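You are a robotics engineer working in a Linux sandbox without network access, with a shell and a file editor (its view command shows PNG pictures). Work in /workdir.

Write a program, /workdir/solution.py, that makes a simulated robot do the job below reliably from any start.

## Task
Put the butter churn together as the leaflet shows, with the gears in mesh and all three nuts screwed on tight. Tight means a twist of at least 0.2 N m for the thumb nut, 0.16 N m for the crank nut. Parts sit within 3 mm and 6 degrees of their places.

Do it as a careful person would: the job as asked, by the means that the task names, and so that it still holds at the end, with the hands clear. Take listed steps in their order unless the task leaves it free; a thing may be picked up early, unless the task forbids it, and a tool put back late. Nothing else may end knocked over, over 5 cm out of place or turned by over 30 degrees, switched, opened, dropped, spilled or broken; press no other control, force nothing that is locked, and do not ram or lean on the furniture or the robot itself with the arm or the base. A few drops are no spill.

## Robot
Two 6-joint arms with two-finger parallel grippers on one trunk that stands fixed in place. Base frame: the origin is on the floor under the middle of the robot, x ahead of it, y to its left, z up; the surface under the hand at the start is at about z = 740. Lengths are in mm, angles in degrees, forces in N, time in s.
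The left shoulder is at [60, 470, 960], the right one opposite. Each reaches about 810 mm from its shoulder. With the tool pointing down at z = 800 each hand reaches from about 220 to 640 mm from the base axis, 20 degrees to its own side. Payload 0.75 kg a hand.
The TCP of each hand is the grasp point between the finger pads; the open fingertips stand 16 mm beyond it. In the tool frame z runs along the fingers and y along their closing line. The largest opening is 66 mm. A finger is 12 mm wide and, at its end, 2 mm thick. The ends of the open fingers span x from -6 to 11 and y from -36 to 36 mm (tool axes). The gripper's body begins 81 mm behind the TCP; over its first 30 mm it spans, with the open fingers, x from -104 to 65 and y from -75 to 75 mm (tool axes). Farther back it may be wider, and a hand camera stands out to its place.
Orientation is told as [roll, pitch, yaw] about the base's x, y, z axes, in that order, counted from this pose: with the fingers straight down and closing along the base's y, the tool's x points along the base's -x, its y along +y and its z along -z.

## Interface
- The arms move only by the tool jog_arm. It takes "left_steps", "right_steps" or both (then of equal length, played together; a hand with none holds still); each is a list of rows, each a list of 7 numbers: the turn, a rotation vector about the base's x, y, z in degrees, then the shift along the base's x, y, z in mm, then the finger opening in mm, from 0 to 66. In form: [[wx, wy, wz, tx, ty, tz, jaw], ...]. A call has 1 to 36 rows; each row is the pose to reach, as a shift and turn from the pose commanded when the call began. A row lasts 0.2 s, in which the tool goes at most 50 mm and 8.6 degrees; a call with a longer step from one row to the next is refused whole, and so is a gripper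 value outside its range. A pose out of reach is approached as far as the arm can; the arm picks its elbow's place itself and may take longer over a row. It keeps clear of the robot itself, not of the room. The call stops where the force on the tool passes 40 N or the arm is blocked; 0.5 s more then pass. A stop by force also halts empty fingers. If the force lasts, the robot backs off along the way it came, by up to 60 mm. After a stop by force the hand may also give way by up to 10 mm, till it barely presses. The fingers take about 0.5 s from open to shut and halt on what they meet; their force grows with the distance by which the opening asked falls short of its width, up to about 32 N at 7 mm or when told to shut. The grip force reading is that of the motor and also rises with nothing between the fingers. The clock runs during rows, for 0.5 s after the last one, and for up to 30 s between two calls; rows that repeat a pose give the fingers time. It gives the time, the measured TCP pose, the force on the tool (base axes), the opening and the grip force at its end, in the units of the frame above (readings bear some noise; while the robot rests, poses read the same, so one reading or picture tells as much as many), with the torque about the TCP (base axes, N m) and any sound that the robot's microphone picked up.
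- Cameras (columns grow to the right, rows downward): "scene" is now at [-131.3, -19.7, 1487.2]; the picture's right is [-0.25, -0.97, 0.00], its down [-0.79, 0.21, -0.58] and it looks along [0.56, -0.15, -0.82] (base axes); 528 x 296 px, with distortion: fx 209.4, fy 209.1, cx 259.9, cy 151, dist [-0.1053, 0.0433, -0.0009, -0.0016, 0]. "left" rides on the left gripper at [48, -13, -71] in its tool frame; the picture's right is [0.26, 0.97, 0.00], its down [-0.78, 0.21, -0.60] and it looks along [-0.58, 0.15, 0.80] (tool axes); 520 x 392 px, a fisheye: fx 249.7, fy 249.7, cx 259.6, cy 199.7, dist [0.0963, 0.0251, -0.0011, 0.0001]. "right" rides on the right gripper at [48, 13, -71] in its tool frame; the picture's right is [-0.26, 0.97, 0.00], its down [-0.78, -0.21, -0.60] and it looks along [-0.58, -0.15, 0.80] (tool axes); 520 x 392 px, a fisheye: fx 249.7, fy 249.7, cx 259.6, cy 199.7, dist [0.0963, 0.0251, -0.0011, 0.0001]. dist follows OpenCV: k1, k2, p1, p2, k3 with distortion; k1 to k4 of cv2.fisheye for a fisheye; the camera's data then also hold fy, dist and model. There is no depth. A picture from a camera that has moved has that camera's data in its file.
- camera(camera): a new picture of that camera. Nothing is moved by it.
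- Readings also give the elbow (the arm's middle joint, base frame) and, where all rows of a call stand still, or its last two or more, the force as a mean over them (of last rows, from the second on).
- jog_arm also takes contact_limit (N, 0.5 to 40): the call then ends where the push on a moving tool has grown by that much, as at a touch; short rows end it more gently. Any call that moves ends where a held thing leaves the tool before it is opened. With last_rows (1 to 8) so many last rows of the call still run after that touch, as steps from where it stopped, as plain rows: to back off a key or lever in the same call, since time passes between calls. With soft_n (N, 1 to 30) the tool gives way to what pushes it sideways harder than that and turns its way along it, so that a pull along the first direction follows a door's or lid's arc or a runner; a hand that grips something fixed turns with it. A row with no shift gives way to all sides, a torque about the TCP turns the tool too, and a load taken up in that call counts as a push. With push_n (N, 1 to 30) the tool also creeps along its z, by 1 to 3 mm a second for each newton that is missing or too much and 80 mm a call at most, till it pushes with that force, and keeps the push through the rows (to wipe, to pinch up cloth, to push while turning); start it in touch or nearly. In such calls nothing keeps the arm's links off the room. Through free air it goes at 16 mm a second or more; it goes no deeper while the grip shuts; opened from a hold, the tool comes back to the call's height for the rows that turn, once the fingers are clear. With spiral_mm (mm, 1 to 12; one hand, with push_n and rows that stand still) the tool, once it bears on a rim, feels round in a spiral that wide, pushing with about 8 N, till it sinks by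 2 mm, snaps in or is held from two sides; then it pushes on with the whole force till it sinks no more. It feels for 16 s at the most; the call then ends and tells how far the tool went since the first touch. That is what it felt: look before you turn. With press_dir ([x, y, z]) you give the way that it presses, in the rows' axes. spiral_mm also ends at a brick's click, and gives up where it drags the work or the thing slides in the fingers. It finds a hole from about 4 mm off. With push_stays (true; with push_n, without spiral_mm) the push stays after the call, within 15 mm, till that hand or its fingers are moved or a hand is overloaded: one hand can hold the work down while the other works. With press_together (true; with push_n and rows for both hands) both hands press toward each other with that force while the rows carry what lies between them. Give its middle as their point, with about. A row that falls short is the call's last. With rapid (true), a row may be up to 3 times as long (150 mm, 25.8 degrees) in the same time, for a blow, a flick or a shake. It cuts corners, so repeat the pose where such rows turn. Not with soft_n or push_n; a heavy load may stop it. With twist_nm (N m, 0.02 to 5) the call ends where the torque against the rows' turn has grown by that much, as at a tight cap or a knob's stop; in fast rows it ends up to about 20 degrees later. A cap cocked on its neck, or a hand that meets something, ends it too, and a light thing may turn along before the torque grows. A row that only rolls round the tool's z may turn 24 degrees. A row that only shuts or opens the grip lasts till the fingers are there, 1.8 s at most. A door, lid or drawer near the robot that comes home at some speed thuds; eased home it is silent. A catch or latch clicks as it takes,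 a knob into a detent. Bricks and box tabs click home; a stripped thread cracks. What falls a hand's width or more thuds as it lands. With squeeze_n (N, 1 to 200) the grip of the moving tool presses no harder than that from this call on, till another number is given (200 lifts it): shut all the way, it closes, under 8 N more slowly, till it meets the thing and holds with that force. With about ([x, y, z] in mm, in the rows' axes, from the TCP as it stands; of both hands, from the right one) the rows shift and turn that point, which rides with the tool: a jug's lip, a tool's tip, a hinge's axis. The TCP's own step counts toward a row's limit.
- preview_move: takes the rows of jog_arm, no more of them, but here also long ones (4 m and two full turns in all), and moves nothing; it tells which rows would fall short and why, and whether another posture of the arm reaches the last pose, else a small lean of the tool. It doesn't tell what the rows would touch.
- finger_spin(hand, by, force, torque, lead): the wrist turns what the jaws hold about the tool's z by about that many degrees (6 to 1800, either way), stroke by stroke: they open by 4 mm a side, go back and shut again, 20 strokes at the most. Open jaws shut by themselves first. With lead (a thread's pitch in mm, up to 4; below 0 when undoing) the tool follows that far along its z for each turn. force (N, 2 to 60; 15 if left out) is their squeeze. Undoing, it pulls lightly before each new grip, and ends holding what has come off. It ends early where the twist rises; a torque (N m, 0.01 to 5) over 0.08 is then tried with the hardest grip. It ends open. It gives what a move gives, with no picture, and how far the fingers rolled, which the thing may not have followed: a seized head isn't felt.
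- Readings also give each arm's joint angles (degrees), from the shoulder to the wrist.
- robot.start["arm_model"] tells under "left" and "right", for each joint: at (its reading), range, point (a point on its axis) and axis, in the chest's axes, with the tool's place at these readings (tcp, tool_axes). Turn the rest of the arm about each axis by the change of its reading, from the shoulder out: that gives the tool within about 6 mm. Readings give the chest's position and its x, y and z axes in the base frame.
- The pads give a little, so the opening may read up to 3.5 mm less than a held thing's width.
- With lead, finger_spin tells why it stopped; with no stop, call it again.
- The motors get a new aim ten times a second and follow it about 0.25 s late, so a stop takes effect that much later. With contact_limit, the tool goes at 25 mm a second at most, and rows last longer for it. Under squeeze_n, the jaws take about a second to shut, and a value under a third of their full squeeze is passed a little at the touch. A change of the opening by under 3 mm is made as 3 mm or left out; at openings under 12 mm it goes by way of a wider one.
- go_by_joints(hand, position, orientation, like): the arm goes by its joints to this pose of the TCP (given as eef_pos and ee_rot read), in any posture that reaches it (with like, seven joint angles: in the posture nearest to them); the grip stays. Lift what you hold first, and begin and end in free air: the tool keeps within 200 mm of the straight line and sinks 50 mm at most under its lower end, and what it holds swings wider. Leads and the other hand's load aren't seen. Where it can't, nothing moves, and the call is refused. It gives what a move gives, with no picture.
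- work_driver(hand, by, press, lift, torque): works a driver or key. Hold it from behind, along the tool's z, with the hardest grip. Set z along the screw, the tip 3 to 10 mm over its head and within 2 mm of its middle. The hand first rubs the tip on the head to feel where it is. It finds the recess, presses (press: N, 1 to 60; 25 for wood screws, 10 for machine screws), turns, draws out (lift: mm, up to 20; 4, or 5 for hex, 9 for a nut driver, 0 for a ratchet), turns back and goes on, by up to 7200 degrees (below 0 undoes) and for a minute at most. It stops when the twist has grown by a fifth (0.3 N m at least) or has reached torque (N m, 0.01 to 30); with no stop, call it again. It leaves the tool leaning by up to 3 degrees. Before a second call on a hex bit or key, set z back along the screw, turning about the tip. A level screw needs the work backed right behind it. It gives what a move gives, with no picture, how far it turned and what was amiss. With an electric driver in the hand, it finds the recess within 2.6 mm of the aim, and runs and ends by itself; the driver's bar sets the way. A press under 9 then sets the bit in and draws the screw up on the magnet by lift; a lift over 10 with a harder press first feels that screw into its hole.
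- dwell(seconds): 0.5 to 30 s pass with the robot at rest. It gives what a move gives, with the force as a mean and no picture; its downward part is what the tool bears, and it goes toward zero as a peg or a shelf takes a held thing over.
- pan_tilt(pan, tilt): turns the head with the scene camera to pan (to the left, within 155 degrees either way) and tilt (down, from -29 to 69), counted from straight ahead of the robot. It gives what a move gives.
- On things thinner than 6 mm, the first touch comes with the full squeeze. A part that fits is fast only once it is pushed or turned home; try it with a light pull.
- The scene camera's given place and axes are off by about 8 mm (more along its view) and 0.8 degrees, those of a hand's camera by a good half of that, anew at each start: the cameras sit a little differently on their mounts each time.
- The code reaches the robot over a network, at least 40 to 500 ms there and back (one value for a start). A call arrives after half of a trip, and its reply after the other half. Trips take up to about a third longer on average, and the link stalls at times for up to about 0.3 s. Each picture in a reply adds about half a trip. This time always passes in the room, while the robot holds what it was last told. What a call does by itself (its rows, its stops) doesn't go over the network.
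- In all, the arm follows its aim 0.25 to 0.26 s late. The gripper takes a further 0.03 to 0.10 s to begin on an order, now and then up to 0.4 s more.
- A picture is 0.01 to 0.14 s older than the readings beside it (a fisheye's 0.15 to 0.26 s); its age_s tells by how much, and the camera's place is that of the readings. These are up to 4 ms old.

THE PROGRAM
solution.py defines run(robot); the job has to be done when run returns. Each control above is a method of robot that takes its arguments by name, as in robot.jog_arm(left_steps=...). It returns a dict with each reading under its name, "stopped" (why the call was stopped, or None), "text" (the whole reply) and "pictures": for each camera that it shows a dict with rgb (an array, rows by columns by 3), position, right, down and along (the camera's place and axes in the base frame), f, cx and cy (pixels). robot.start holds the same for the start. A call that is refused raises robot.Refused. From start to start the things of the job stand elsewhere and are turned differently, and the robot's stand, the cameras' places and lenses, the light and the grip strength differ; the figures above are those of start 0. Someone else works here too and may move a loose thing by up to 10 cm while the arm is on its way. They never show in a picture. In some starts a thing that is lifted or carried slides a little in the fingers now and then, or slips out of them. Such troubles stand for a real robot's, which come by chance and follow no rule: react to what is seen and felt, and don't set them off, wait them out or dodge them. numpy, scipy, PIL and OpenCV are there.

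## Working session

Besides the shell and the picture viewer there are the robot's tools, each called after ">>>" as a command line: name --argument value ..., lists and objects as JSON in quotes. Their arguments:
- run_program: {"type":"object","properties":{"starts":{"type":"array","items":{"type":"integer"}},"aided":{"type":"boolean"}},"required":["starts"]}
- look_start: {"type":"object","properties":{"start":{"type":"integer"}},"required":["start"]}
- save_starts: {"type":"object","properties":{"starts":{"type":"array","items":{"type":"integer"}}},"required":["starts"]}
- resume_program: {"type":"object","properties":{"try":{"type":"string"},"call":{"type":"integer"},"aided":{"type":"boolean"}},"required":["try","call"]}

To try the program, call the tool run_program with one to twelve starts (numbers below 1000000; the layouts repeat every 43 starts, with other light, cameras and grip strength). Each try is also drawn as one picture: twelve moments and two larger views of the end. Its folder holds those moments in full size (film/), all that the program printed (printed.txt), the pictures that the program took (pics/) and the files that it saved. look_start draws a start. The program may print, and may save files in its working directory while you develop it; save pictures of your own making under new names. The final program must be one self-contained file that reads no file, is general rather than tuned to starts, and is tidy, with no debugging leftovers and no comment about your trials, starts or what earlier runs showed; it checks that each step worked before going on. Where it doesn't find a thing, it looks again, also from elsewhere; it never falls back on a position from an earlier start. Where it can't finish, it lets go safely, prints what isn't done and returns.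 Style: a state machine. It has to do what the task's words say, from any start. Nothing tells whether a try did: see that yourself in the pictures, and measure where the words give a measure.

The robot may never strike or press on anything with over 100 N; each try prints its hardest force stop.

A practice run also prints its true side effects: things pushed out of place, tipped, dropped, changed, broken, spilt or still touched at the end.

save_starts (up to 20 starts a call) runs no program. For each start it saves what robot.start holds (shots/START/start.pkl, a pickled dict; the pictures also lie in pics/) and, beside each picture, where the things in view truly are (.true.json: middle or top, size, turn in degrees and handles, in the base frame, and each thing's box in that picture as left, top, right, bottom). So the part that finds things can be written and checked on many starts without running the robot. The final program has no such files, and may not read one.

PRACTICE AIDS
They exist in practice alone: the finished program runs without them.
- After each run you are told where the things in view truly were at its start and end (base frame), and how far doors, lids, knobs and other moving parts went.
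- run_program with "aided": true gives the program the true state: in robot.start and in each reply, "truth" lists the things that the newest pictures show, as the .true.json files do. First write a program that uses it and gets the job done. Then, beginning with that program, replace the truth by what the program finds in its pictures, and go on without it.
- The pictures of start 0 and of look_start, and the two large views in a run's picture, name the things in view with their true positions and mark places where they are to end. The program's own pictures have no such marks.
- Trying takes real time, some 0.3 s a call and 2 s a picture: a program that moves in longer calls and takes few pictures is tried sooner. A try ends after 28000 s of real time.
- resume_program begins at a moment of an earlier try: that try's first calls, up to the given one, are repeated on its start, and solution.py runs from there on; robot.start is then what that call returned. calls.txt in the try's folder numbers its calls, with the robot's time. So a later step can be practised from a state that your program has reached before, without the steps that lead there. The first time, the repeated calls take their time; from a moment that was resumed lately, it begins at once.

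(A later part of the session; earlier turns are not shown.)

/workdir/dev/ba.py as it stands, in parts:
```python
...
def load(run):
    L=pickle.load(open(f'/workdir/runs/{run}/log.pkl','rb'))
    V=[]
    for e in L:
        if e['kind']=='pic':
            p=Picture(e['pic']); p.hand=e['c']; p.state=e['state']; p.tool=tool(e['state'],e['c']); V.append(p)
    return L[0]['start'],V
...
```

```bash
cd /workdir; cat dev/shapes_dev.py; cat dev/ba.py; cat dev/fing.py; cat tools/mont.py tools/crop.py
```

```text
from p1_geo import *
P = dict(
 fr_l=140, fr_w=176, fr_r=18, fr_h=8, ring_x=0, ring_ro=52, ring_ri=48, ring_h=14, post_x=22, post_y=66, post_r=6.5, post_h=131, stud_r=4, stud_h=148.5, stud_ch=1.0,
 br_h=8, br_er=10, br_eh=4.5, br_cr=11, br_ch=6.2, br_w=14, br_w2=14, br_pr=11, br_px=44, pin_r=4.5, pin_h=36, pin_r2=4, pin_h2=44,br_ex=22,br_ey=66,
 lg_root=28, lg_tip=32, lg_h=8, lg_hr=11, lg_hh=21, lg_sq=13, lg_sh=27.5, lg_hole=9,lg_ph=0,lg_tw=2.8,
 sg_r=10, sg_h=17, sg_tip=14, sg_th=8, sg_hole=8,sg_tw=2.6,
 tn_r=13.3, tn_h=13, tn_hole=4,
 cn_r=12.8, cn_h=13,
 ck_r=15, ck_h=6, ck_hole=14, ck_w=14, ck_kx=45, ck_kr=8.5, ck_kh=31, ck_wx=36, ck_wr=15, ck_wh=14, ck_wt=13,
 lid_r=51, lid_h=8, lid_z=5, lid_hr=10, lid_hh=27, lid_hole=5.6,
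 jar_r0=46, jar_r1=50, jar_h=100, jar_za=35, jar_zb=55, jar_zc=75,jar_ra=47.5,jar_rb=48.2,jar_rc=49,
 pd_r=5, pd_h=123, pd_sq=7, pd_top=141, pd_b=34, pd_t=3.5, pd_z0=22, pd_z1=45, pd_z2=53, pd_z3=76, pd_wr=8, pd_wz=80,pd_wz0=18,
)
def frame(p):
    s=[prism(rounded(p['fr_l'],p['fr_w'],p['fr_r']),0,p['fr_h'],smooth=True,tag='plate'),
       cylinder(p['ring_ro'],p['fr_h'],p['ring_h'],(p['ring_x'],0),hole=cylinder(p['ring_ri'],p['fr_h'],p['ring_h'],(p['ring_x'],0)),tag='ring')]
    for k in (1,-1):
        at=(p['ring_x']+p['post_x'],k*p['post_y'])
        s+=[cylinder(p['post_r'],p['fr_h'],p['post_h'],at,tag='post'),cylinder(p['stud_r'],p['post_h'],p['stud_h'],at,tag='stud')]
    return Shape(s,2.0)
def bridge(p):
    h=p['br_h']; pin=(-p['br_px'],0)
    s=[cylinder(p['br_cr'],0,h,hole=cylinder(p['br_ch'],0,h),tag='hub'),cylinder(p['br_pr'],0,h,pin,tag='boss'),prism(bar((-7,0),pin,p['br_w2']),0,h,tag='arm'),
       cylinder(p['pin_r'],h,p['pin_h'],pin,tag='pin'),cylinder(p['pin_r2'],p['pin_h'],p['pin_h2'],pin,tag='thread')]
    for k in (1,-1):
        at=np.array((p['br_ex'],k*p['br_ey'])); u=unit(at)
        s+=[cylinder(p['br_er'],0,h,at,hole=cylinder(p['br_eh'],0,h,at),tag='eye'),prism(bar(7*u,at-5.5*u,p['br_w']),0,h,tag='arm')]
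    return Shape(s)
def large(p):
    hole=lambda a,b: prism(square(p['lg_hole']),a,b)
    s=[cylinder(p['lg_root'],0,p['lg_h'],tag='disc'),cylinder(p['lg_hr'],p['lg_h'],p['lg_hh'],tag='hub'),prism(square(p['lg_sq']),p['lg_hh'],p['lg_sh']-1,hole=hole(p['lg_hh'],p['lg_sh']-1),tag='square'),prism(square(p['lg_sq']),p['lg_sh']-1,p['lg_sh'],top=square(p['lg_sq2']),hole=hole(p['lg_sh']-1,p['lg_sh']),tag='bevel')]
    s+=[prism(tooth(p['lg_ph']+k*360/NL,p['lg_root']-.2,p['lg_tip'],p['lg_tw'],.6),0,p['lg_h'],tag='tooth') for k in range(NL)]
    return Shape(s)
NL=30; NS=12
def small(p):
    s=[cylinder(p['sg_r'],0,p['sg_h'],hole=prism(square(p['sg_hole']),0,p['sg_h']),tag='hub')]
    s+=[prism(tooth(k*360/NS,p['sg_r']-.3,p['sg_tip'],p['sg_tw'],.6),0,p['sg_th'],tag='tooth') for k in range(NS)]
    return Shape(s,1.0)
def thumb(p): return Shape([cylinder(p['tn_r'],p['tn_z'],p['tn_h'],hole=cylinder(p['tn_hole'],p['tn_z'],p['tn_h']),tag='nut')],1.0)
def cnut(p): return Shape([cylinder(p['cn_r'],p['cn_z'],p['cn_h'],tag='nut'),cylinder(p['cn_r'],p['cn_h'],p['cn_h2'],top=p['cn_r2'],tag='dome')],1.0)
def crank(p):
    h=p['ck_h']
    return Shape([cylinder(p['ck_r'],0,h,hole=prism(square(p['ck_hole']),0,h),tag='eye'),prism(bar((9,0),(p['ck_kx'],0),p['ck_w']),0,h,tag='arm'),prism(bar((-9,0),(-p['ck_wx'],0),p['ck_w']),0,h,tag='arm'),
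      cylinder(p['ck_kr0'],h,p['ck_kh'],(p['ck_kx'],0),top=p['ck_kr'],tag='knob'),cylinder(p['ck_wr'],0,p['ck_wh']-2,(-p['ck_wx'],0),tag='weight'),cylinder(p['ck_wr'],p['ck_wh']-2,p['ck_wh'],(-p['ck_wx'],0),top=p['ck_wt'],tag='cap')])
def lid(p):
    return Shape([cylinder(p['lid_r'],p['lid_z'],p['lid_h'],tag='disc'),cylinder(p['lid_hr'],p['lid_h'],p['lid_hh'],hole=cylinder(p['lid_hole'],p['lid_h'],p['lid_hh']),tag='hub')])
def jar(p):
    return Shape([cylinder(p['jar_r0'],0,p['jar_h'],top=p['jar_r1'],tag='wall')],clear=True)
def paddle(p):
    s=[cylinder(p['pd_r'],0,p['pd_h'],tag='shaft'),prism(square(p['pd_sq']),p['pd_h'],p['pd_top'],tag='square'),cylinder(p['pd_wr'],p['pd_wz0'],p['pd_wz'],tag='wood')]
    for a,b in ((p['pd_z0'],p['pd_z1']),(p['pd_z2'],p['pd_z3'])):
        s+=[prism(bar((-p['pd_b'],0),(p['pd_b'],0),p['pd_t']),a,b,tag='blade'),prism(bar((0,-p['pd_b']),(0,p['pd_b']),p['pd_t']),a,b,tag='blade')]
    return Shape(s)
import sys,pickle; sys.path.insert(0,'/workdir/dev')
from shapes_dev import *
import shapes_dev
from PIL import Image, ImageDraw
R0=np.diag([-1.,1,-1])
def tool(rep,h): return pose(rep[h+'_eef_pos'],Rotation.from_euler('xyz',rep[h+'_ee_rot'],degrees=True).as_matrix()@R0)
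# name -> (builder, bbox-centre in the part's axes, yaw offset)
OBJ={'churn frame':(frame,(0,0),90),'churn bridge':(bridge,(-11.5,0),90),'large gear':(large,(0,0),90),'small gear':(small,(0,0),90),'thumb nut':(thumb,(0,0),0),'crank nut':(cnut,(0,0),0),'crank':(crank,(1.5,0),0),'churn lid':(lid,(0,0),0),'churn jar':(jar,(0,0),0),'churn paddle':(paddle,(0,0),0)}
def objects(truth):
    o=[]
    for t in truth:
        if t['name'] in OBJ:
            f,c,dy=OBJ[t['name']]
            o.append((t['name'],f,upright(t['centre'][0],t['centre'][1],t['foot_top_z'][0],t['yaw']+dy)@pose((-c[0],-c[1],0))))
    return o
def load(run):
    L=pickle.load(open(f'/workdir/runs/{run}/log.pkl','rb'))
    V=[]
    for e in L:
        if e['kind']=='pic':
            p=Picture(e['pic']); p.hand=e['c']; p.state=e['state']; p.tool=tool(e['state'],e['c']); V.append(p)
    return L[0]['start'],V
def draw(pic,items,sc=2,box=None):
    im=Image.fromarray(pic.rgb).resize((520*sc,392*sc),Image.BICUBIC); d=ImageDraw.Draw(im)
    for uv,col in items:
        for u,v in (uv+.5)*sc-.5: d.rectangle((u-.6,v-.6,u+.6,v+.6),fill=col)
    if box is not None: im=im.crop([int(x*sc) for x in box])
    return im.rotate(180)
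def visible(pic,cam,shape,T,others=()):
    eye=apply(inv(T),cam[:3,3]); p,d,tags=shape.edges(eye)
    ok=~shape.hides(p,eye); C=inv(cam)@T
    ok&=pic.shows(pic.project(apply(C,p)))
    for s2,T2 in others:
        if ok.any(): ok[ok]&=~s2.hides(apply(inv(T2)@T,p[ok]),apply(inv(T2),cam[:3,3]))
    return ok,p,d,tags
def grid(ims,cols,out):
    w=max(i.width for i in ims);h=max(i.height for i in ims)
    W=Image.new('RGB',(w*cols,h*((len(ims)+cols-1)//cols)))
    for k,i in enumerate(ims): W.paste(i,(w*(k%cols),h*(k//cols)))
    W.save(out)
def finger_masks(V):
    for h in ('left','right'):
        W=[p for p in V if p.hand==h and p.state[h+'_opening']>65]
        if not W: continue
        st=np.stack([p.rgb.max(2) for p in W]); m=(np.percentile(st,60,axis=0)<75).astype(np.uint8)
        m=cv2.morphologyEx(m,cv2.MORPH_OPEN,np.ones((3,3))); n,lab,stats,_=cv2.connectedComponentsWithStats(m)
        mask=np.zeros_like(m)
        for k in range(1,n):
            if stats[k,4]>3000: cv2.fillConvexPoly(mask,cv2.convexHull(np.argwhere(lab==k)[:,::-1].astype(np.int32)),1)
        mask=cv2.dilate(mask,np.ones((7,7)))
        for p in W: p.free=1-mask
def tensor(pic,s):
    g=cv2.GaussianBlur(pic.image,(0,0),0.7); gx=cv2.Sobel(g,-1,1,0)/8; gy=cv2.Sobel(g,-1,0,1)/8
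    a,b,c=(gx*gx).sum(2),(gx*gy).sum(2),(gy*gy).sum(2); m=np.sqrt(a+c); w=1/((a+c)+16)
    t=np.dstack([(a-c)*w,2*b*w])
    return cv2.GaussianBlur(t,(0,0),s)
def world_pts(p,cam,O,S,skip=('churn jar',)):
    A,B=[],[]
    for n,f,T in O:
        if n in skip: continue
        ok,pts,d,tags=visible(p,cam,S[f],T); ok&=~np.char.startswith(tags,'tooth')|(np.arange(len(ok))%6==0)
        A.append(apply(T,pts[ok])); B.append(d[ok]@T[:3,:3].T)
    return np.vstack(A),np.vstack(B)
def score(p,ten,cam,A,B):
    C=inv(cam); uv,n=p.normals(apply(C,A),B@C[:3,:3].T); t=p.sample(uv,ten)
    return ((t[:,0]*(n[:,0]**2-n[:,1]**2)+t[:,1]*2*n[:,0]*n[:,1])*p.shows(uv)).mean()
def cem(f,mu,sg,it=8,n=60,rng=np.random.default_rng(0)):
    for i in range(it):
        X=mu+sg*rng.standard_normal((n,len(mu))); X[0]=mu; v=np.array([f(x) for x in X]); e=X[np.argsort(-v)[:max(4,n//8)]]
        mu=e.mean(0); sg=0.6*sg+0.4*e.std(0)
    return mu,f(mu)
def coarse(V,O,S):
    for h in ('left','right'):
        W=[p for p in V if p.hand==h]
        D=[]
        for p in W:
            p.mount=inv(p.tool)@p.told
            A,B=world_pts(p,p.told,O,S); k=max(1,len(A)//400); D.append((p,A[::k],B[::k]))
        mu=np.zeros(6)
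        for s,sg in ((6,4),(3,1.5)):
            E=[(p,tensor(p,s),A,B) for p,A,B in D[::3] if len(A)>100]
            mu,v=cem(lambda x:np.mean([score(p,t,p.tool@nudge(x)@p.mount,A,B) for p,t,A,B in E]),mu,np.ones(6)*sg)
        print(h,np.round(mu,1),v)
        for p in W:
            x=mu; A,B=world_pts(p,p.tool@nudge(x)@p.mount,O,S); k=max(1,len(A)//500); A,B=A[::k],B[::k]
            if len(A)>30:
              for s,sg in ((3,[3,3,3,1,1,1]),(1.2,[1,1,1,.4,.4,.4])):
                t=tensor(p,s); x,v=cem(lambda x:score(p,t,p.tool@nudge(x)@p.mount,A,B),x,np.array(sg,float))
            p.cam=p.tool@nudge(x)@p.mount
PRE={frame:('fr_','ring_','post_','stud_'),bridge:('br_','pin_'),large:('lg_',),small:('sg_',),thumb:('tn_',),cnut:('cn_',),crank:('ck_',),lid:('lid_',),jar:('jar_',),paddle:('pd_',)}
def adjust(data,P,P0,sig,reach,skip=('churn jar',),maxd=330):
    keys=[k for k in P if sig.get(k,2)>0]; ki={k:i for i,k in enumerate(keys)}; n=len(keys)+1
    S={f:f(P) for f in PRE}
    SP={k:f({**P,k:P[k]+1e-4}) for f in PRE for k in keys if k.startswith(PRE[f])}
    oi={};ci={}
    for r,(O,V) in enumerate(data):
        for j in range(len(O)): oi[r,j]=n;n+=3
        for j in range(len(V)): ci[r,j]=n;n+=6
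    H=np.zeros((n,n));g=np.zeros(n); stats={}
    for k in keys: w=1/sig.get(k,2)**2; H[ki[k],ki[k]]+=w; g[ki[k]]+=w*(P0[k]-P[k])
    bi=len(keys); H[bi,bi]+=1; 
    for r,(O,V) in enumerate(data):
        for j,o in enumerate(O):
            if len(o)==3: O[j]=o=[o[0],o[1],o[2],o[2].copy()]
            e=step_of(inv(o[2])@o[3])[[0,1,5]]; w=1/np.array([.35,.35,.4])**2
            if o[0]=='crank': w[0]=1/4
            ii=oi[r,j]+np.arange(3); H[ii,ii]+=w; g[ii]+=w*e
        for j,p in enumerate(V):
            ii=ci[r,j]+np.arange(6); H[ii,ii]+=[.05]*3+[.3]*3; p.count=0
            near=[o for o in O if norm(o[2][:3,3]-p.cam[:3,3])<maxd+100]
            for m,o in enumerate(O):
                name,f,T=o[:3]
                if name in skip or norm(T[:3,3]-p.cam[:3,3])>maxd: continue
                ok,pts,d,tags=visible(p,p.cam,S[f],T,[(S[q[1]],q[2]) for q in near if q is not o and q[0] in('churn frame','large gear','churn paddle')])
                if ok.sum()<5: continue
                C=inv(p.cam)@T; pc=apply(C,pts[ok]); uv,nn=p.normals(pc,d[ok]@C[:3,:3].T)
                off,st=p.find_edges(uv,nn,reach)
                lum=np.sign((p.sample(uv+(off[:,None]+1.2)*nn)-p.sample(uv+(off[:,None]-1.2)*nn)).sum(1))
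                w=(st/(st+8))/(1+(off/(0.25*reach))**2)**2/0.6**2
                J=[lum];idx=[bi]; dd=lambda q:((p.project(q)-uv)*nn).sum(1)
                for a in range(6): J.append(dd(apply(inv(nudge(np.eye(6)[a]*1e-3)),pc))/1e-3); idx.append(ci[r,j]+a)
                for b,a in enumerate((0,1,5)): J.append(dd(apply(C@nudge(np.eye(6)[a]*1e-3),pts[ok]))/1e-3); idx.append(oi[r,m]+b)
                eye=apply(inv(T),p.cam[:3,3])
                for k in keys:
                    if k.startswith(PRE[f]):
                        q=SP[k].edges(eye)[0]
                        if len(q)==len(pts): J.append(dd(apply(C,q[ok]))/1e-4); idx.append(ki[k])
                J=np.array(J).T; H[np.ix_(idx,idx)]+=J.T@(J*w[:,None]); g[idx]+=J.T@(w*off); p.count+=(w>0.5).sum()
                for t in set(tags[ok]): stats.setdefault(name+' '+t,[]).append(np.c_[off,st][tags[ok]==t])
    Cv=np.linalg.inv(H); x=Cv@g
    for k in keys: P[k]+=float(np.clip(x[ki[k]],-1.5,1.5))
    for r,(O,V) in enumerate(data):
        for j,o in enumerate(O): s=x[oi[r,j]:][:3]; o[2]=o[2]@upright(s[0],s[1],0,s[2])
        for j,p in enumerate(V): p.cam=p.cam@nudge(x[ci[r,j]:][:6]); p.sd=np.sqrt(np.diag(Cv)[ci[r,j]:][:6]); p.cov=Cv[ci[r,j]:,ci[r,j]:][:6,:6]
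    a=np.vstack([np.vstack(v) for v in stats.values()]); print('reach',reach,'bias',round(x[bi],3),'mad',np.median(np.abs(a[a[:,1]>0,0])).round(3),flush=True)
    return stats
def closeups(data,P,spec,out,size=440,cols=4):
    ims=[]
    for r,name,rank in spec:
        O,V=data[r]; o=[o for o in O if o[0]==name][0]; s=o[1](P); c=[]
        for p in V:
            ok,pts,d,tags=visible(p,p.cam,s,o[2]); uv=p.project(apply(inv(p.cam)@o[2],pts))
            if ok.sum()>10: c.append((-p.shows(uv).mean()**4/norm(p.cam[:3,3]-o[2][:3,3]),len(c),p,uv[ok]))
        _,_,p,uv=sorted(c)[rank]; m=(uv.min(0)+uv.max(0))/2; h=np.ptp(uv,axis=0).max()/2+5; sc=int(np.ceil(size/2/h))
        ims.append(draw(p,[(uv,'magenta' if name!='large gear' else 'cyan')],sc,(*(m-h),*(m+h))).resize((size,size),Image.LANCZOS))
    grid(ims,cols,out)
import sys; sys.path.insert(0,'/workdir/dev')
from ba import *
np.set_printoptions(suppress=True,linewidth=200,precision=2)
F=dict(zt=16.5,xa=-2.5,xb=8.35,i0=0,o0=1.64,xd=-18,xc=19.3,i1=5.3,o1=25.8,kx=14.5,kz=-47.3,kr=10.6,xe=-23,i2=7)
def rect(x0,x1,t0,t1,s):
    y0,y1=sorted((s*t0,s*t1)); return np.array([[x1,y1],[x0,y1],[x0,y0],[x1,y0]])
def fingers(F,op):
    parts=[]
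    for s in (1,-1):
        mid=rect(F['xd'],F['xc'],F['i1'],F['o1'],s)
        w=Shape([prism(mid,-38,F['zt'],top=rect(F['xa'],F['xb'],F['i0'],F['o0'],s),smooth=True,tag='wedge'),prism(rect(F['xe'],F['xc'],F['i2'],32,s),-55,-38,top=mid,smooth=True,tag='root')],1.0)
        parts.append((w,pose((0,s*op/2,0))))
        parts.append((Shape([cylinder(F['kr'],8,32,tag='bulge')],.7),pose((F['kx'],s*op/2,F['kz']),turn((-90*s,0,0)))))
    return parts
def pts(parts,C):
    A,B,G=[],[],[]
    for s,T in parts:
        p,d,t=s.edges(inv(C@T)[:3,3]); A.append(apply(T,p));B.append(d@T[:3,:3].T);G.append(t)
    return np.vstack(A),np.vstack(B),np.concatenate(G)
def vis(parts,C,A,B,G):
    ok=np.isin(G,['wedge side','wedge top'])|((G=='bulge side')&(A[:,2]>-46))|((G=='root side')&(A[:,0]<0))
    eye=inv(C)[:3,3]; n=unit(np.cross(B,A-eye)); cover=[]
    for sg in (1,-1):
        far=A+sg*.4*n; far=eye+(far-eye)*6
        cover.append(np.any([s.hides(apply(inv(T),far),apply(inv(T),eye),0) for s,T in parts],0))
    return ok&(cover[0]!=cover[1]),np.where(cover[0],1,-1)[:,None]*n
if __name__=='__main__':
    G=[]
    for run,x in (('005_start0',[(2.3,3.2,-2.8),(1,2,0)]),('005_start6',[(5,-3.5,-4.2),(-.3,.8,.5)])):
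        st,V=load(run)
        for h,xx in zip(('right','left'),x):
            W=[p for p in V if p.hand==h]; W=W[:7]+W[8::6]
            for p in W: p.op=p.state[h+'_opening']
            G.append([W,inv(W[0].tool)@W[0].told,np.r_[xx,0.,0,0]])
    for s in list(range(1,6))+list(range(7,20)):
        st=pickle.load(open(f'/workdir/shots/{s}/start.pkl','rb'))
        for h in ('right','left'):
            p=Picture(st['pictures'][h]); p.op=st[h+'_opening']; G.append([[p],inv(tool(st,h))@p.told,np.zeros(6)])
    for g in G:
        p=g[0][0]; parts=fingers(F,p.op); C=inv(g[1]); A,B,T=pts(parts,C); ok,n=vis(parts,C,A,B,T); A,n=A[ok],n[ok]; dark=cv2.GaussianBlur(np.clip(p.image.max(2),40,110),(0,0),1.5)
        def f(x):
            C=inv(g[1]@nudge(np.r_[x,0,0,0])); r=np.linalg.norm(apply(C,A),axis=1)[:,None]/250*2.5
            return (p.sample(p.project(apply(C,A-r*n)),dark)-p.sample(p.project(apply(C,A+r*n)),dark)).mean()
        g[2][:3]=cem(f,np.zeros(3),np.ones(3)*3,14,200)[0]
    keys=list(F); F0=dict(F)
    for reach in (12,10,8,6,5,4,3,3,2.5,2,2,2,2):
        n=len(keys)+6*len(G); H=np.zeros((n,n));gr=np.zeros(n);res=[]
        for i,k in enumerate(keys): w=1/9; H[i,i]+=w; gr[i]+=w*(F0[k]-F[k])
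        cache={}
        for j,g in enumerate(G):
            ii=len(keys)+6*j+np.arange(6); w=1/np.array([2.5]*3+[.25]*3)**2*10; H[ii,ii]+=w; gr[ii]-=w*g[2]
            for p in g[0]:
                op=round(p.op*2)/2
                if op not in cache: cache[op]=[fingers(F,op)]+[fingers({**F,k:F[k]+1e-4},op) for k in keys]
                parts=cache[op][0]; C=inv(g[1]@nudge(g[2])); A,B,T=pts(parts,C); ok,_=vis(parts,C,A,B,T); ok&=p.shows(p.project(apply(C,A)))
                uv,nn=p.normals(apply(C,A[ok]),B[ok]@C[:3,:3].T); p.image=cv2.GaussianBlur(np.clip(p.rgb,50 if reach>3 else 0,255).astype(np.float32),(0,0),.6); off,st=p.find_edges(uv,nn,reach); w=(st/(st+8))/(1+(off/(0.25*reach))**2)**2/.5**2
                dd=lambda q:((p.project(q)-uv)*nn).sum(1); J=[]
                for q in cache[op][1:]:
                    a=pts(q,C)[0]; J.append(dd(apply(C,a[ok]))/1e-4 if len(a)==len(A) else 0*off)
                J+=[dd(apply(inv(g[1]@nudge(g[2]+np.eye(6)[a]*1e-3)),A[ok]))/1e-3 for a in range(6)]
                J=np.array(J).T; idx=np.r_[np.arange(len(keys)),ii]; H[np.ix_(idx,idx)]+=J.T@(J*w[:,None]); gr[idx]+=J.T@(w*off); res+=list(np.abs(off[st>5])); p.uv=uv
        x=np.linalg.solve(H,gr)
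        for i,k in enumerate(keys): F[k]+=x[i]
        for j,g in enumerate(G): g[2]+=x[len(keys)+6*j:][:6]
        print(reach,np.median(res))
    print({k:round(float(v),2) for k,v in F.items()})
    X=np.array([g[2] for g in G]); print(X[:4]); print('mean',X.mean(0),'sd',X.std(0))
    pickle.dump((F,X),open('/workdir/dev/fing.pkl','wb'))
    grid([draw(p,[(p.uv,'magenta')],2).resize((650,490)) for p in (G[2][0][0],G[2][0][3],G[1][0][2],G[5][0][0],G[10][0][0],G[17][0][0])],3,'/workdir/pics/m.png')
import sys
from PIL import Image
# usage: mont.py out cols scale rot files...
out,cols,sc,rot=sys.argv[1],int(sys.argv[2]),float(sys.argv[3]),int(sys.argv[4])
ims=[Image.open(f).convert('RGB').rotate(rot,expand=True) for f in sys.argv[5:]]
ims=[i.resize((int(i.width*sc),int(i.height*sc)),Image.LANCZOS) for i in ims]
w=max(i.width for i in ims);h=max(i.height for i in ims)
W=Image.new('RGB',(w*cols,h*((len(ims)+cols-1)//cols)))
for k,i in enumerate(ims): W.paste(i,(w*(k%cols),h*(k//cols)))
W.save(out)
import sys
from PIL import Image
# usage: crop.py out cols size file:cx,cy,half ...   (coordinates in the 180-degree-turned picture)
out,cols,S=sys.argv[1],int(sys.argv[2]),int(sys.argv[3])
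ims=[]
for a in sys.argv[4:]:
    f,c=a.split(':'); x,y,h=map(int,c.split(','))
    ims.append(Image.open(f).convert('RGB').rotate(180).crop((x-h,y-h,x+h,y+h)).resize((S,S),Image.BICUBIC))
W=Image.new('RGB',(S*cols,S*((len(ims)+cols-1)//cols)))
for k,i in enumerate(ims): W.paste(i,(S*(k%cols),S*(k//cols)))
W.save(out)
```

View /workdir/start0/pics/000_scene.png

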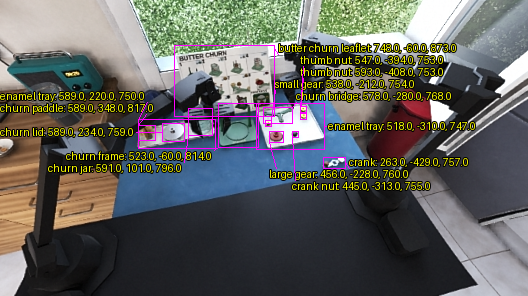

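```bash
cd /workdir; ls runs/005_start0/pics | head -80; ls runs/003_start0/pics runs/004_start0/pics; cat shots/0/pics/000_scene.true.json | head -c 3000; cat dev/e3.py; python3 -c "
import pickle,sys
sys.path.insert(0,'dev')
import ba
d=pickle.load(open('dev/ba3.pkl','rb'))
print(type(d),len(d))
for x in d:
    if isinstance(x,dict): print({k:round(v,2) for k,v in x.items()})
"
```

```text
000_left.json
000_left.png
000_right.json
000_right.png
000_scene.json
000_scene.png
006_right.json
006_right.png
008_right.json
008_right.png
011_right.json
011_right.png
013_right.json
013_right.png
015_right.json
015_right.png
018_right.json
018_right.png
020_right.json
020_right.png
023_right.json
023_right.png
025_right.json
025_right.png
028_right.json
028_right.png
030_right.json
030_right.png
033_right.json
033_right.png
035_right.json
035_right.png
038_right.json
038_right.png
040_right.json
040_right.png
043_right.json
043_right.png
045_right.json
045_right.png
048_right.json
048_right.png
050_right.json
050_right.png
053_right.json
053_right.png
055_right.json
055_right.png
058_right.json
058_right.png
060_right.json
060_right.png
063_right.json
063_right.png
065_right.json
065_right.png
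068_right.json
068_right.png
070_right.json
070_right.png
072_right.json
072_right.png
075_right.json
075_right.png
078_right.json
078_right.png
080_right.json
080_right.png
083_right.json
083_right.png
085_right.json
085_right.png
089_right.json
089_right.png
091_right.json
091_right.png
094_right.json
094_right.png
096_right.json
096_right.png
runs/003_start0/pics:
000_left.json
000_left.png
000_right.json
000_right.png
000_scene.json
000_scene.png
005_right.json
005_right.png
007_right.json
007_right.png
009_right.json
009_right.png
012_right.json
012_right.png
016_right.json
016_right.png
019_right.json
019_right.png
021_right.json
021_right.png

runs/004_start0/pics:
000_left.json
000_left.png
000_right.json
000_right.png
000_scene.json
000_scene.png
007_right.json
007_right.png
009_right.json
009_right.png
012_right.json
012_right.png
014_right.json
014_right.png
016_right.json
016_right.png
019_right.json
019_right.png
021_right.json
021_right.png
024_right.json
024_right.png
026_right.json
026_right.png
028_right.json
028_right.png
032_right.json
032_right.png
036_right.json
036_right.png
040_left.json
040_left.png
042_left.json
042_left.png
046_left.json
046_left.png
048_left.json
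048_left.png
050_left.json
050_left.png
054_left.json
054_left.png
{"time_s": 0.0, "things": [{"name": "churn frame", "centre": [523.0, -60.0, 814.0], "size": [176.0, 140.0, 149.0], "yaw": -90.0, "tilt": 0, "foot_top_z": [740.0, 888.0], "box": [218, 103, 258, 147]}, {"name": "churn jar", "centre": [591.0, 101.0, 796.0], "size": [100.0, 98.0, 100.0], "yaw": -90.0, "tilt": 0, "foot_top_z": [746.0, 846.0], "box": [188, 108, 212, 135]}, {"name": "churn paddle", "centre": [589.0, 348.0, 817.0], "size": [68.0, 68.0, 141.0], "yaw": -90.0, "tilt": 0, "foot_top_z": [746.0, 887.0], "box": [138, 125, 155, 140]}, {"name": "churn lid", "centre": [589.0, 234.0, 759.0], "size": [102.0, 102.0, 27.0], "yaw": -90.0, "tilt": 0, "foot_top_z": [746.0, 773.0], "box": [162, 123, 184, 141]}, {"name": "churn bridge", "centre": [578.0, -280.0, 768.0], "size": [152.0, 87.0, 44.0], "yaw": -90.0, "tilt": 0, "foot_top_z": [746.0, 790.0], "box": [263, 107, 292, 123]}, {"name": "small gear", "centre": [538.0, -212.0, 754.0], "size": [28.0, 28.0, 17.0], "yaw": -90.0, "tilt": 0, "foot_top_z": [746.0, 763.0], "box": [265, 120, 271, 126]}, {"name": "large gear", "centre": [456.0, -228.0, 760.0], "size": [64.0, 63.0, 28.0], "yaw": -90.0, "tilt": 0, "foot_top_z": [746.0, 773.0], "box": [269, 131, 283, 142]}, {"name": "crank", "centre": [263.0, -429.0, 757.0], "size": [105.0, 30.0, 34.0], "yaw": 99.0, "tilt": 0, "foot_top_z": [740.0, 774.0], "box": [323, 157, 345, 168]}, {"name": "thumb nut", "centre": [593.0, -408.0, 753.0], "size": [27.0, 27.0, 15.0], "yaw": -90.0, "tilt": 0, "foot_top_z": [746.0, 761.0], "box": [300, 106, 306, 112]}, {"name": "thumb nut", "centre": [547.0, -394.0, 753.0], "size": [27.0, 27.0, 15.0], "yaw": 178.0, "tilt": 0, "foot_top_z": [746.0, 761.0], "box": [300, 113, 306, 119]}, {"name":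 "crank nut", "centre": [445.0, -313.0, 755.0], "size": [26.0, 26.0, 18.0], "yaw": 26.0, "tilt": 0, "foot_top_z": [746.0, 764.0], "box": [292, 131, 298, 137]}, {"name": "enamel tray", "centre": [518.0, -310.0, 747.0], "size": [270.0, 245.0, 14.0], "yaw": -90.0, "tilt": 0, "foot_top_z": [740.0, 754.0], "box": [256, 103, 324, 149]}, {"name": "enamel tray", "centre": [589.0, 220.0, 750.0], "size": [355.0, 118.0, 20.0], "yaw": -90.0, "tilt": 0, "foot_top_z": [740.0, 760.0], "box": [138, 119, 215, 148]}, {"name": "butter churn leaflet", "centre": [748.0, -60.0, 873.0], "size": [420.0, 193.0, 265.0], "yaw": -90.0, "tilt": 0, "foot_top_z": [740.0, 1005.0], "box": [174, 45, 274, 116]}]}def run(robot):
    b = Bot(robot)
    T = {t['name']: t for t in robot.start['truth']}
    b.log.append(dict(kind='start', start=robot.start))
    b.move('left', [350, 400, 1080], rpy([0, 0, 0]))
    b.move('left', [330, 350, 1000], rpy([0, 0, 0]))
    def view(h, tgt, dist, tilt, roll, px=(0,-0.3), zmin=800):
        p, R = look(h, tgt, dist, tilt, roll, px)
        if reach(h, p, R) > 598 or p[2] < zmin: print('skip', tgt, reach(h, p, R), p); return
        r = b.move(h, p, R, hold=2)
        if extra(r): print(extra(r)); b.cmd[h] = b.pose(h)
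        b.pic(h)
    h = 'right'
    b.move(h, [380, -330, 950], lean(h, [380, -330, 900], 0))
    for j in (66, 50, 35, 20, 10, 0, 66):
        b.move(h, b.cmd[h][0], jaw=j, hold=4); b.pic(h)
    ck = np.array(T['crank']['centre'])
    for tilt, roll in ((0, 0), (-25, 0), (20, 40), (10, -50), (0, 90)):
        view(h, ck, 150, tilt, roll)
    lg, sg, br, cn = (np.array(T[n]['centre']) for n in ('large gear', 'small gear', 'churn bridge', 'crank nut'))
    for tgt, dist in ((cn, 135), (lg, 135), (sg, 140), (br - [10,0,10], 185), (np.array(T['thumb nut']['centre']), 135), ((lg + br) / 2, 230)):
        for tilt, roll in ((0, -30), (-20, -10), (30, -20), (5, -70)):
            view(h, tgt, dist, tilt, roll)
    b.move(h, [420, -200, 950], lean(h, [420, -200, 950], 0))
    fr = np.array(T['churn frame']['centre'])
    for z, dist, tilt, roll in ((0, 230, 25, -20), (0, 260, 20, -40), (0, 220, 30, 0), (-20, 260, 10, -30), (10, 200, 30, -35), (20, 230, 40, -20)):
        view(h, fr + [0, 0, z], dist, tilt, roll, px=(0, -0.2), zmin=890)
    b.move(h, [330, -330, 950], lean(h, [330, -330, 950], 0))
    h = 'left'
    for j in (66, 50, 35, 20, 10, 0, 66):
        b.move(h, b.cmd[h][0], jaw=j, hold=4); b.pic(h)
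    pd, ld, jr = (np.array(T[n]['centre']) for n in ('churn paddle', 'churn lid', 'churn jar'))
    for tilt, roll, dist in ((0, 0, 200), (20, 0, 190), (35, 0, 190), (25, 30, 190), (25, -20, 200)):
        view(h, pd, dist, tilt, roll, px=(0, -0.15))
    b.move(h, [450, 300, 950], lean(h, [450, 330, 950], 0))
    for tilt, roll, dist in ((0, 0, 180), (20, 10, 170), (35, 10, 170), (-15, 20, 200)):
        view(h, ld, dist, tilt, roll)
    b.move(h, [480, 200, 950], lean(h, [450, 330, 950], 0))
    for tilt, roll, dist in ((10, 20, 210), (20, 10, 200), (35, 20, 200), (25, 40, 220)):
        view(h, jr, dist, tilt, roll, zmin=860)
    b.save()
<class 'tuple'> 2
{'fr_l': 139.64, 'fr_w': 175.98, 'fr_r': 20.34, 'fr_h': 10.25, 'ring_x': -0.66, 'ring_ro': 54.96, 'ring_ri': 51.15, 'ring_h': 15.64, 'post_x': 22.16, 'post_y': 64.44, 'post_r': 6.21, 'post_h': 133.05, 'stud_r': 3.91, 'stud_h': 148.57, 'stud_ch': 1.0, 'br_h': 7.66, 'br_er': 11.94, 'br_eh': 5.52, 'br_cr': 13.07, 'br_ch': 7.52, 'br_w': 15.32, 'br_w2': 17.72, 'br_pr': 10.76, 'br_px': 42.72, 'pin_r': 3.97, 'pin_h': 37.22, 'pin_r2': 3.33, 'pin_h2': 43.87, 'br_ex': 22.04, 'br_ey': 64.16, 'lg_root': 27.95, 'lg_tip': 31.89, 'lg_h': 8.48, 'lg_hr': 12.02, 'lg_hh': 20.69, 'lg_sq': 14.14, 'lg_sh': 27.4, 'lg_hole': 8.83, 'lg_ph': 5.88, 'lg_tw': 3.01, 'sg_r': 9.64, 'sg_h': 16.74, 'sg_tip': 13.84, 'sg_th': 8.88, 'sg_hole': 7.2, 'sg_tw': 2.9, 'tn_r': 14.22, 'tn_h': 14.85, 'tn_hole': 4.05, 'cn_r': 13.14, 'cn_h': 14.3, 'ck_r': 14.98, 'ck_h': 5.49, 'ck_hole': 14.94, 'ck_w': 12.42, 'ck_kx': 46.07, 'ck_kr': 9.18, 'ck_kh': 31.57, 'ck_wx': 35.09, 'ck_wr': 13.8, 'ck_wh': 13.59, 'ck_wt': 12.37, 'lid_r': 51.17, 'lid_h': 10.62, 'lid_z': 7.35, 'lid_hr': 11.71, 'lid_hh': 27.05, 'lid_hole': 5.31, 'jar_r0': 46, 'jar_r1': 50, 'jar_h': 100, 'jar_za':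 35, 'jar_zb': 55, 'jar_zc': 75, 'jar_ra': 47.5, 'jar_rb': 48.2, 'jar_rc': 49, 'pd_r': 4.85, 'pd_h': 119.72, 'pd_sq': 7.02, 'pd_top': 140.98, 'pd_b': 33.75, 'pd_t': 3.52, 'pd_z0': 18.43, 'pd_z1': 41.87, 'pd_z2': 48.75, 'pd_z3': 70.26, 'pd_wr': 7.75, 'pd_wz': 75.07, 'pd_wz0': 16.76, 'tn_z': 5.36, 'cn_z': 4.97, 'cn_h2': 16.5, 'cn_r2': 9, 'ck_kr0': 8.73, 'lg_sq2': 11.01}
```

```bash
cd /workdir; rm -f pics/m*.png; python3 tools/mont.py pics/m.png 4 0.75 180 $(ls runs/005_start0/pics/*_right.png runs/005_start0/pics/*_left.png | awk 'NR%3==0' | head -20)
```

```text
(no output)
```

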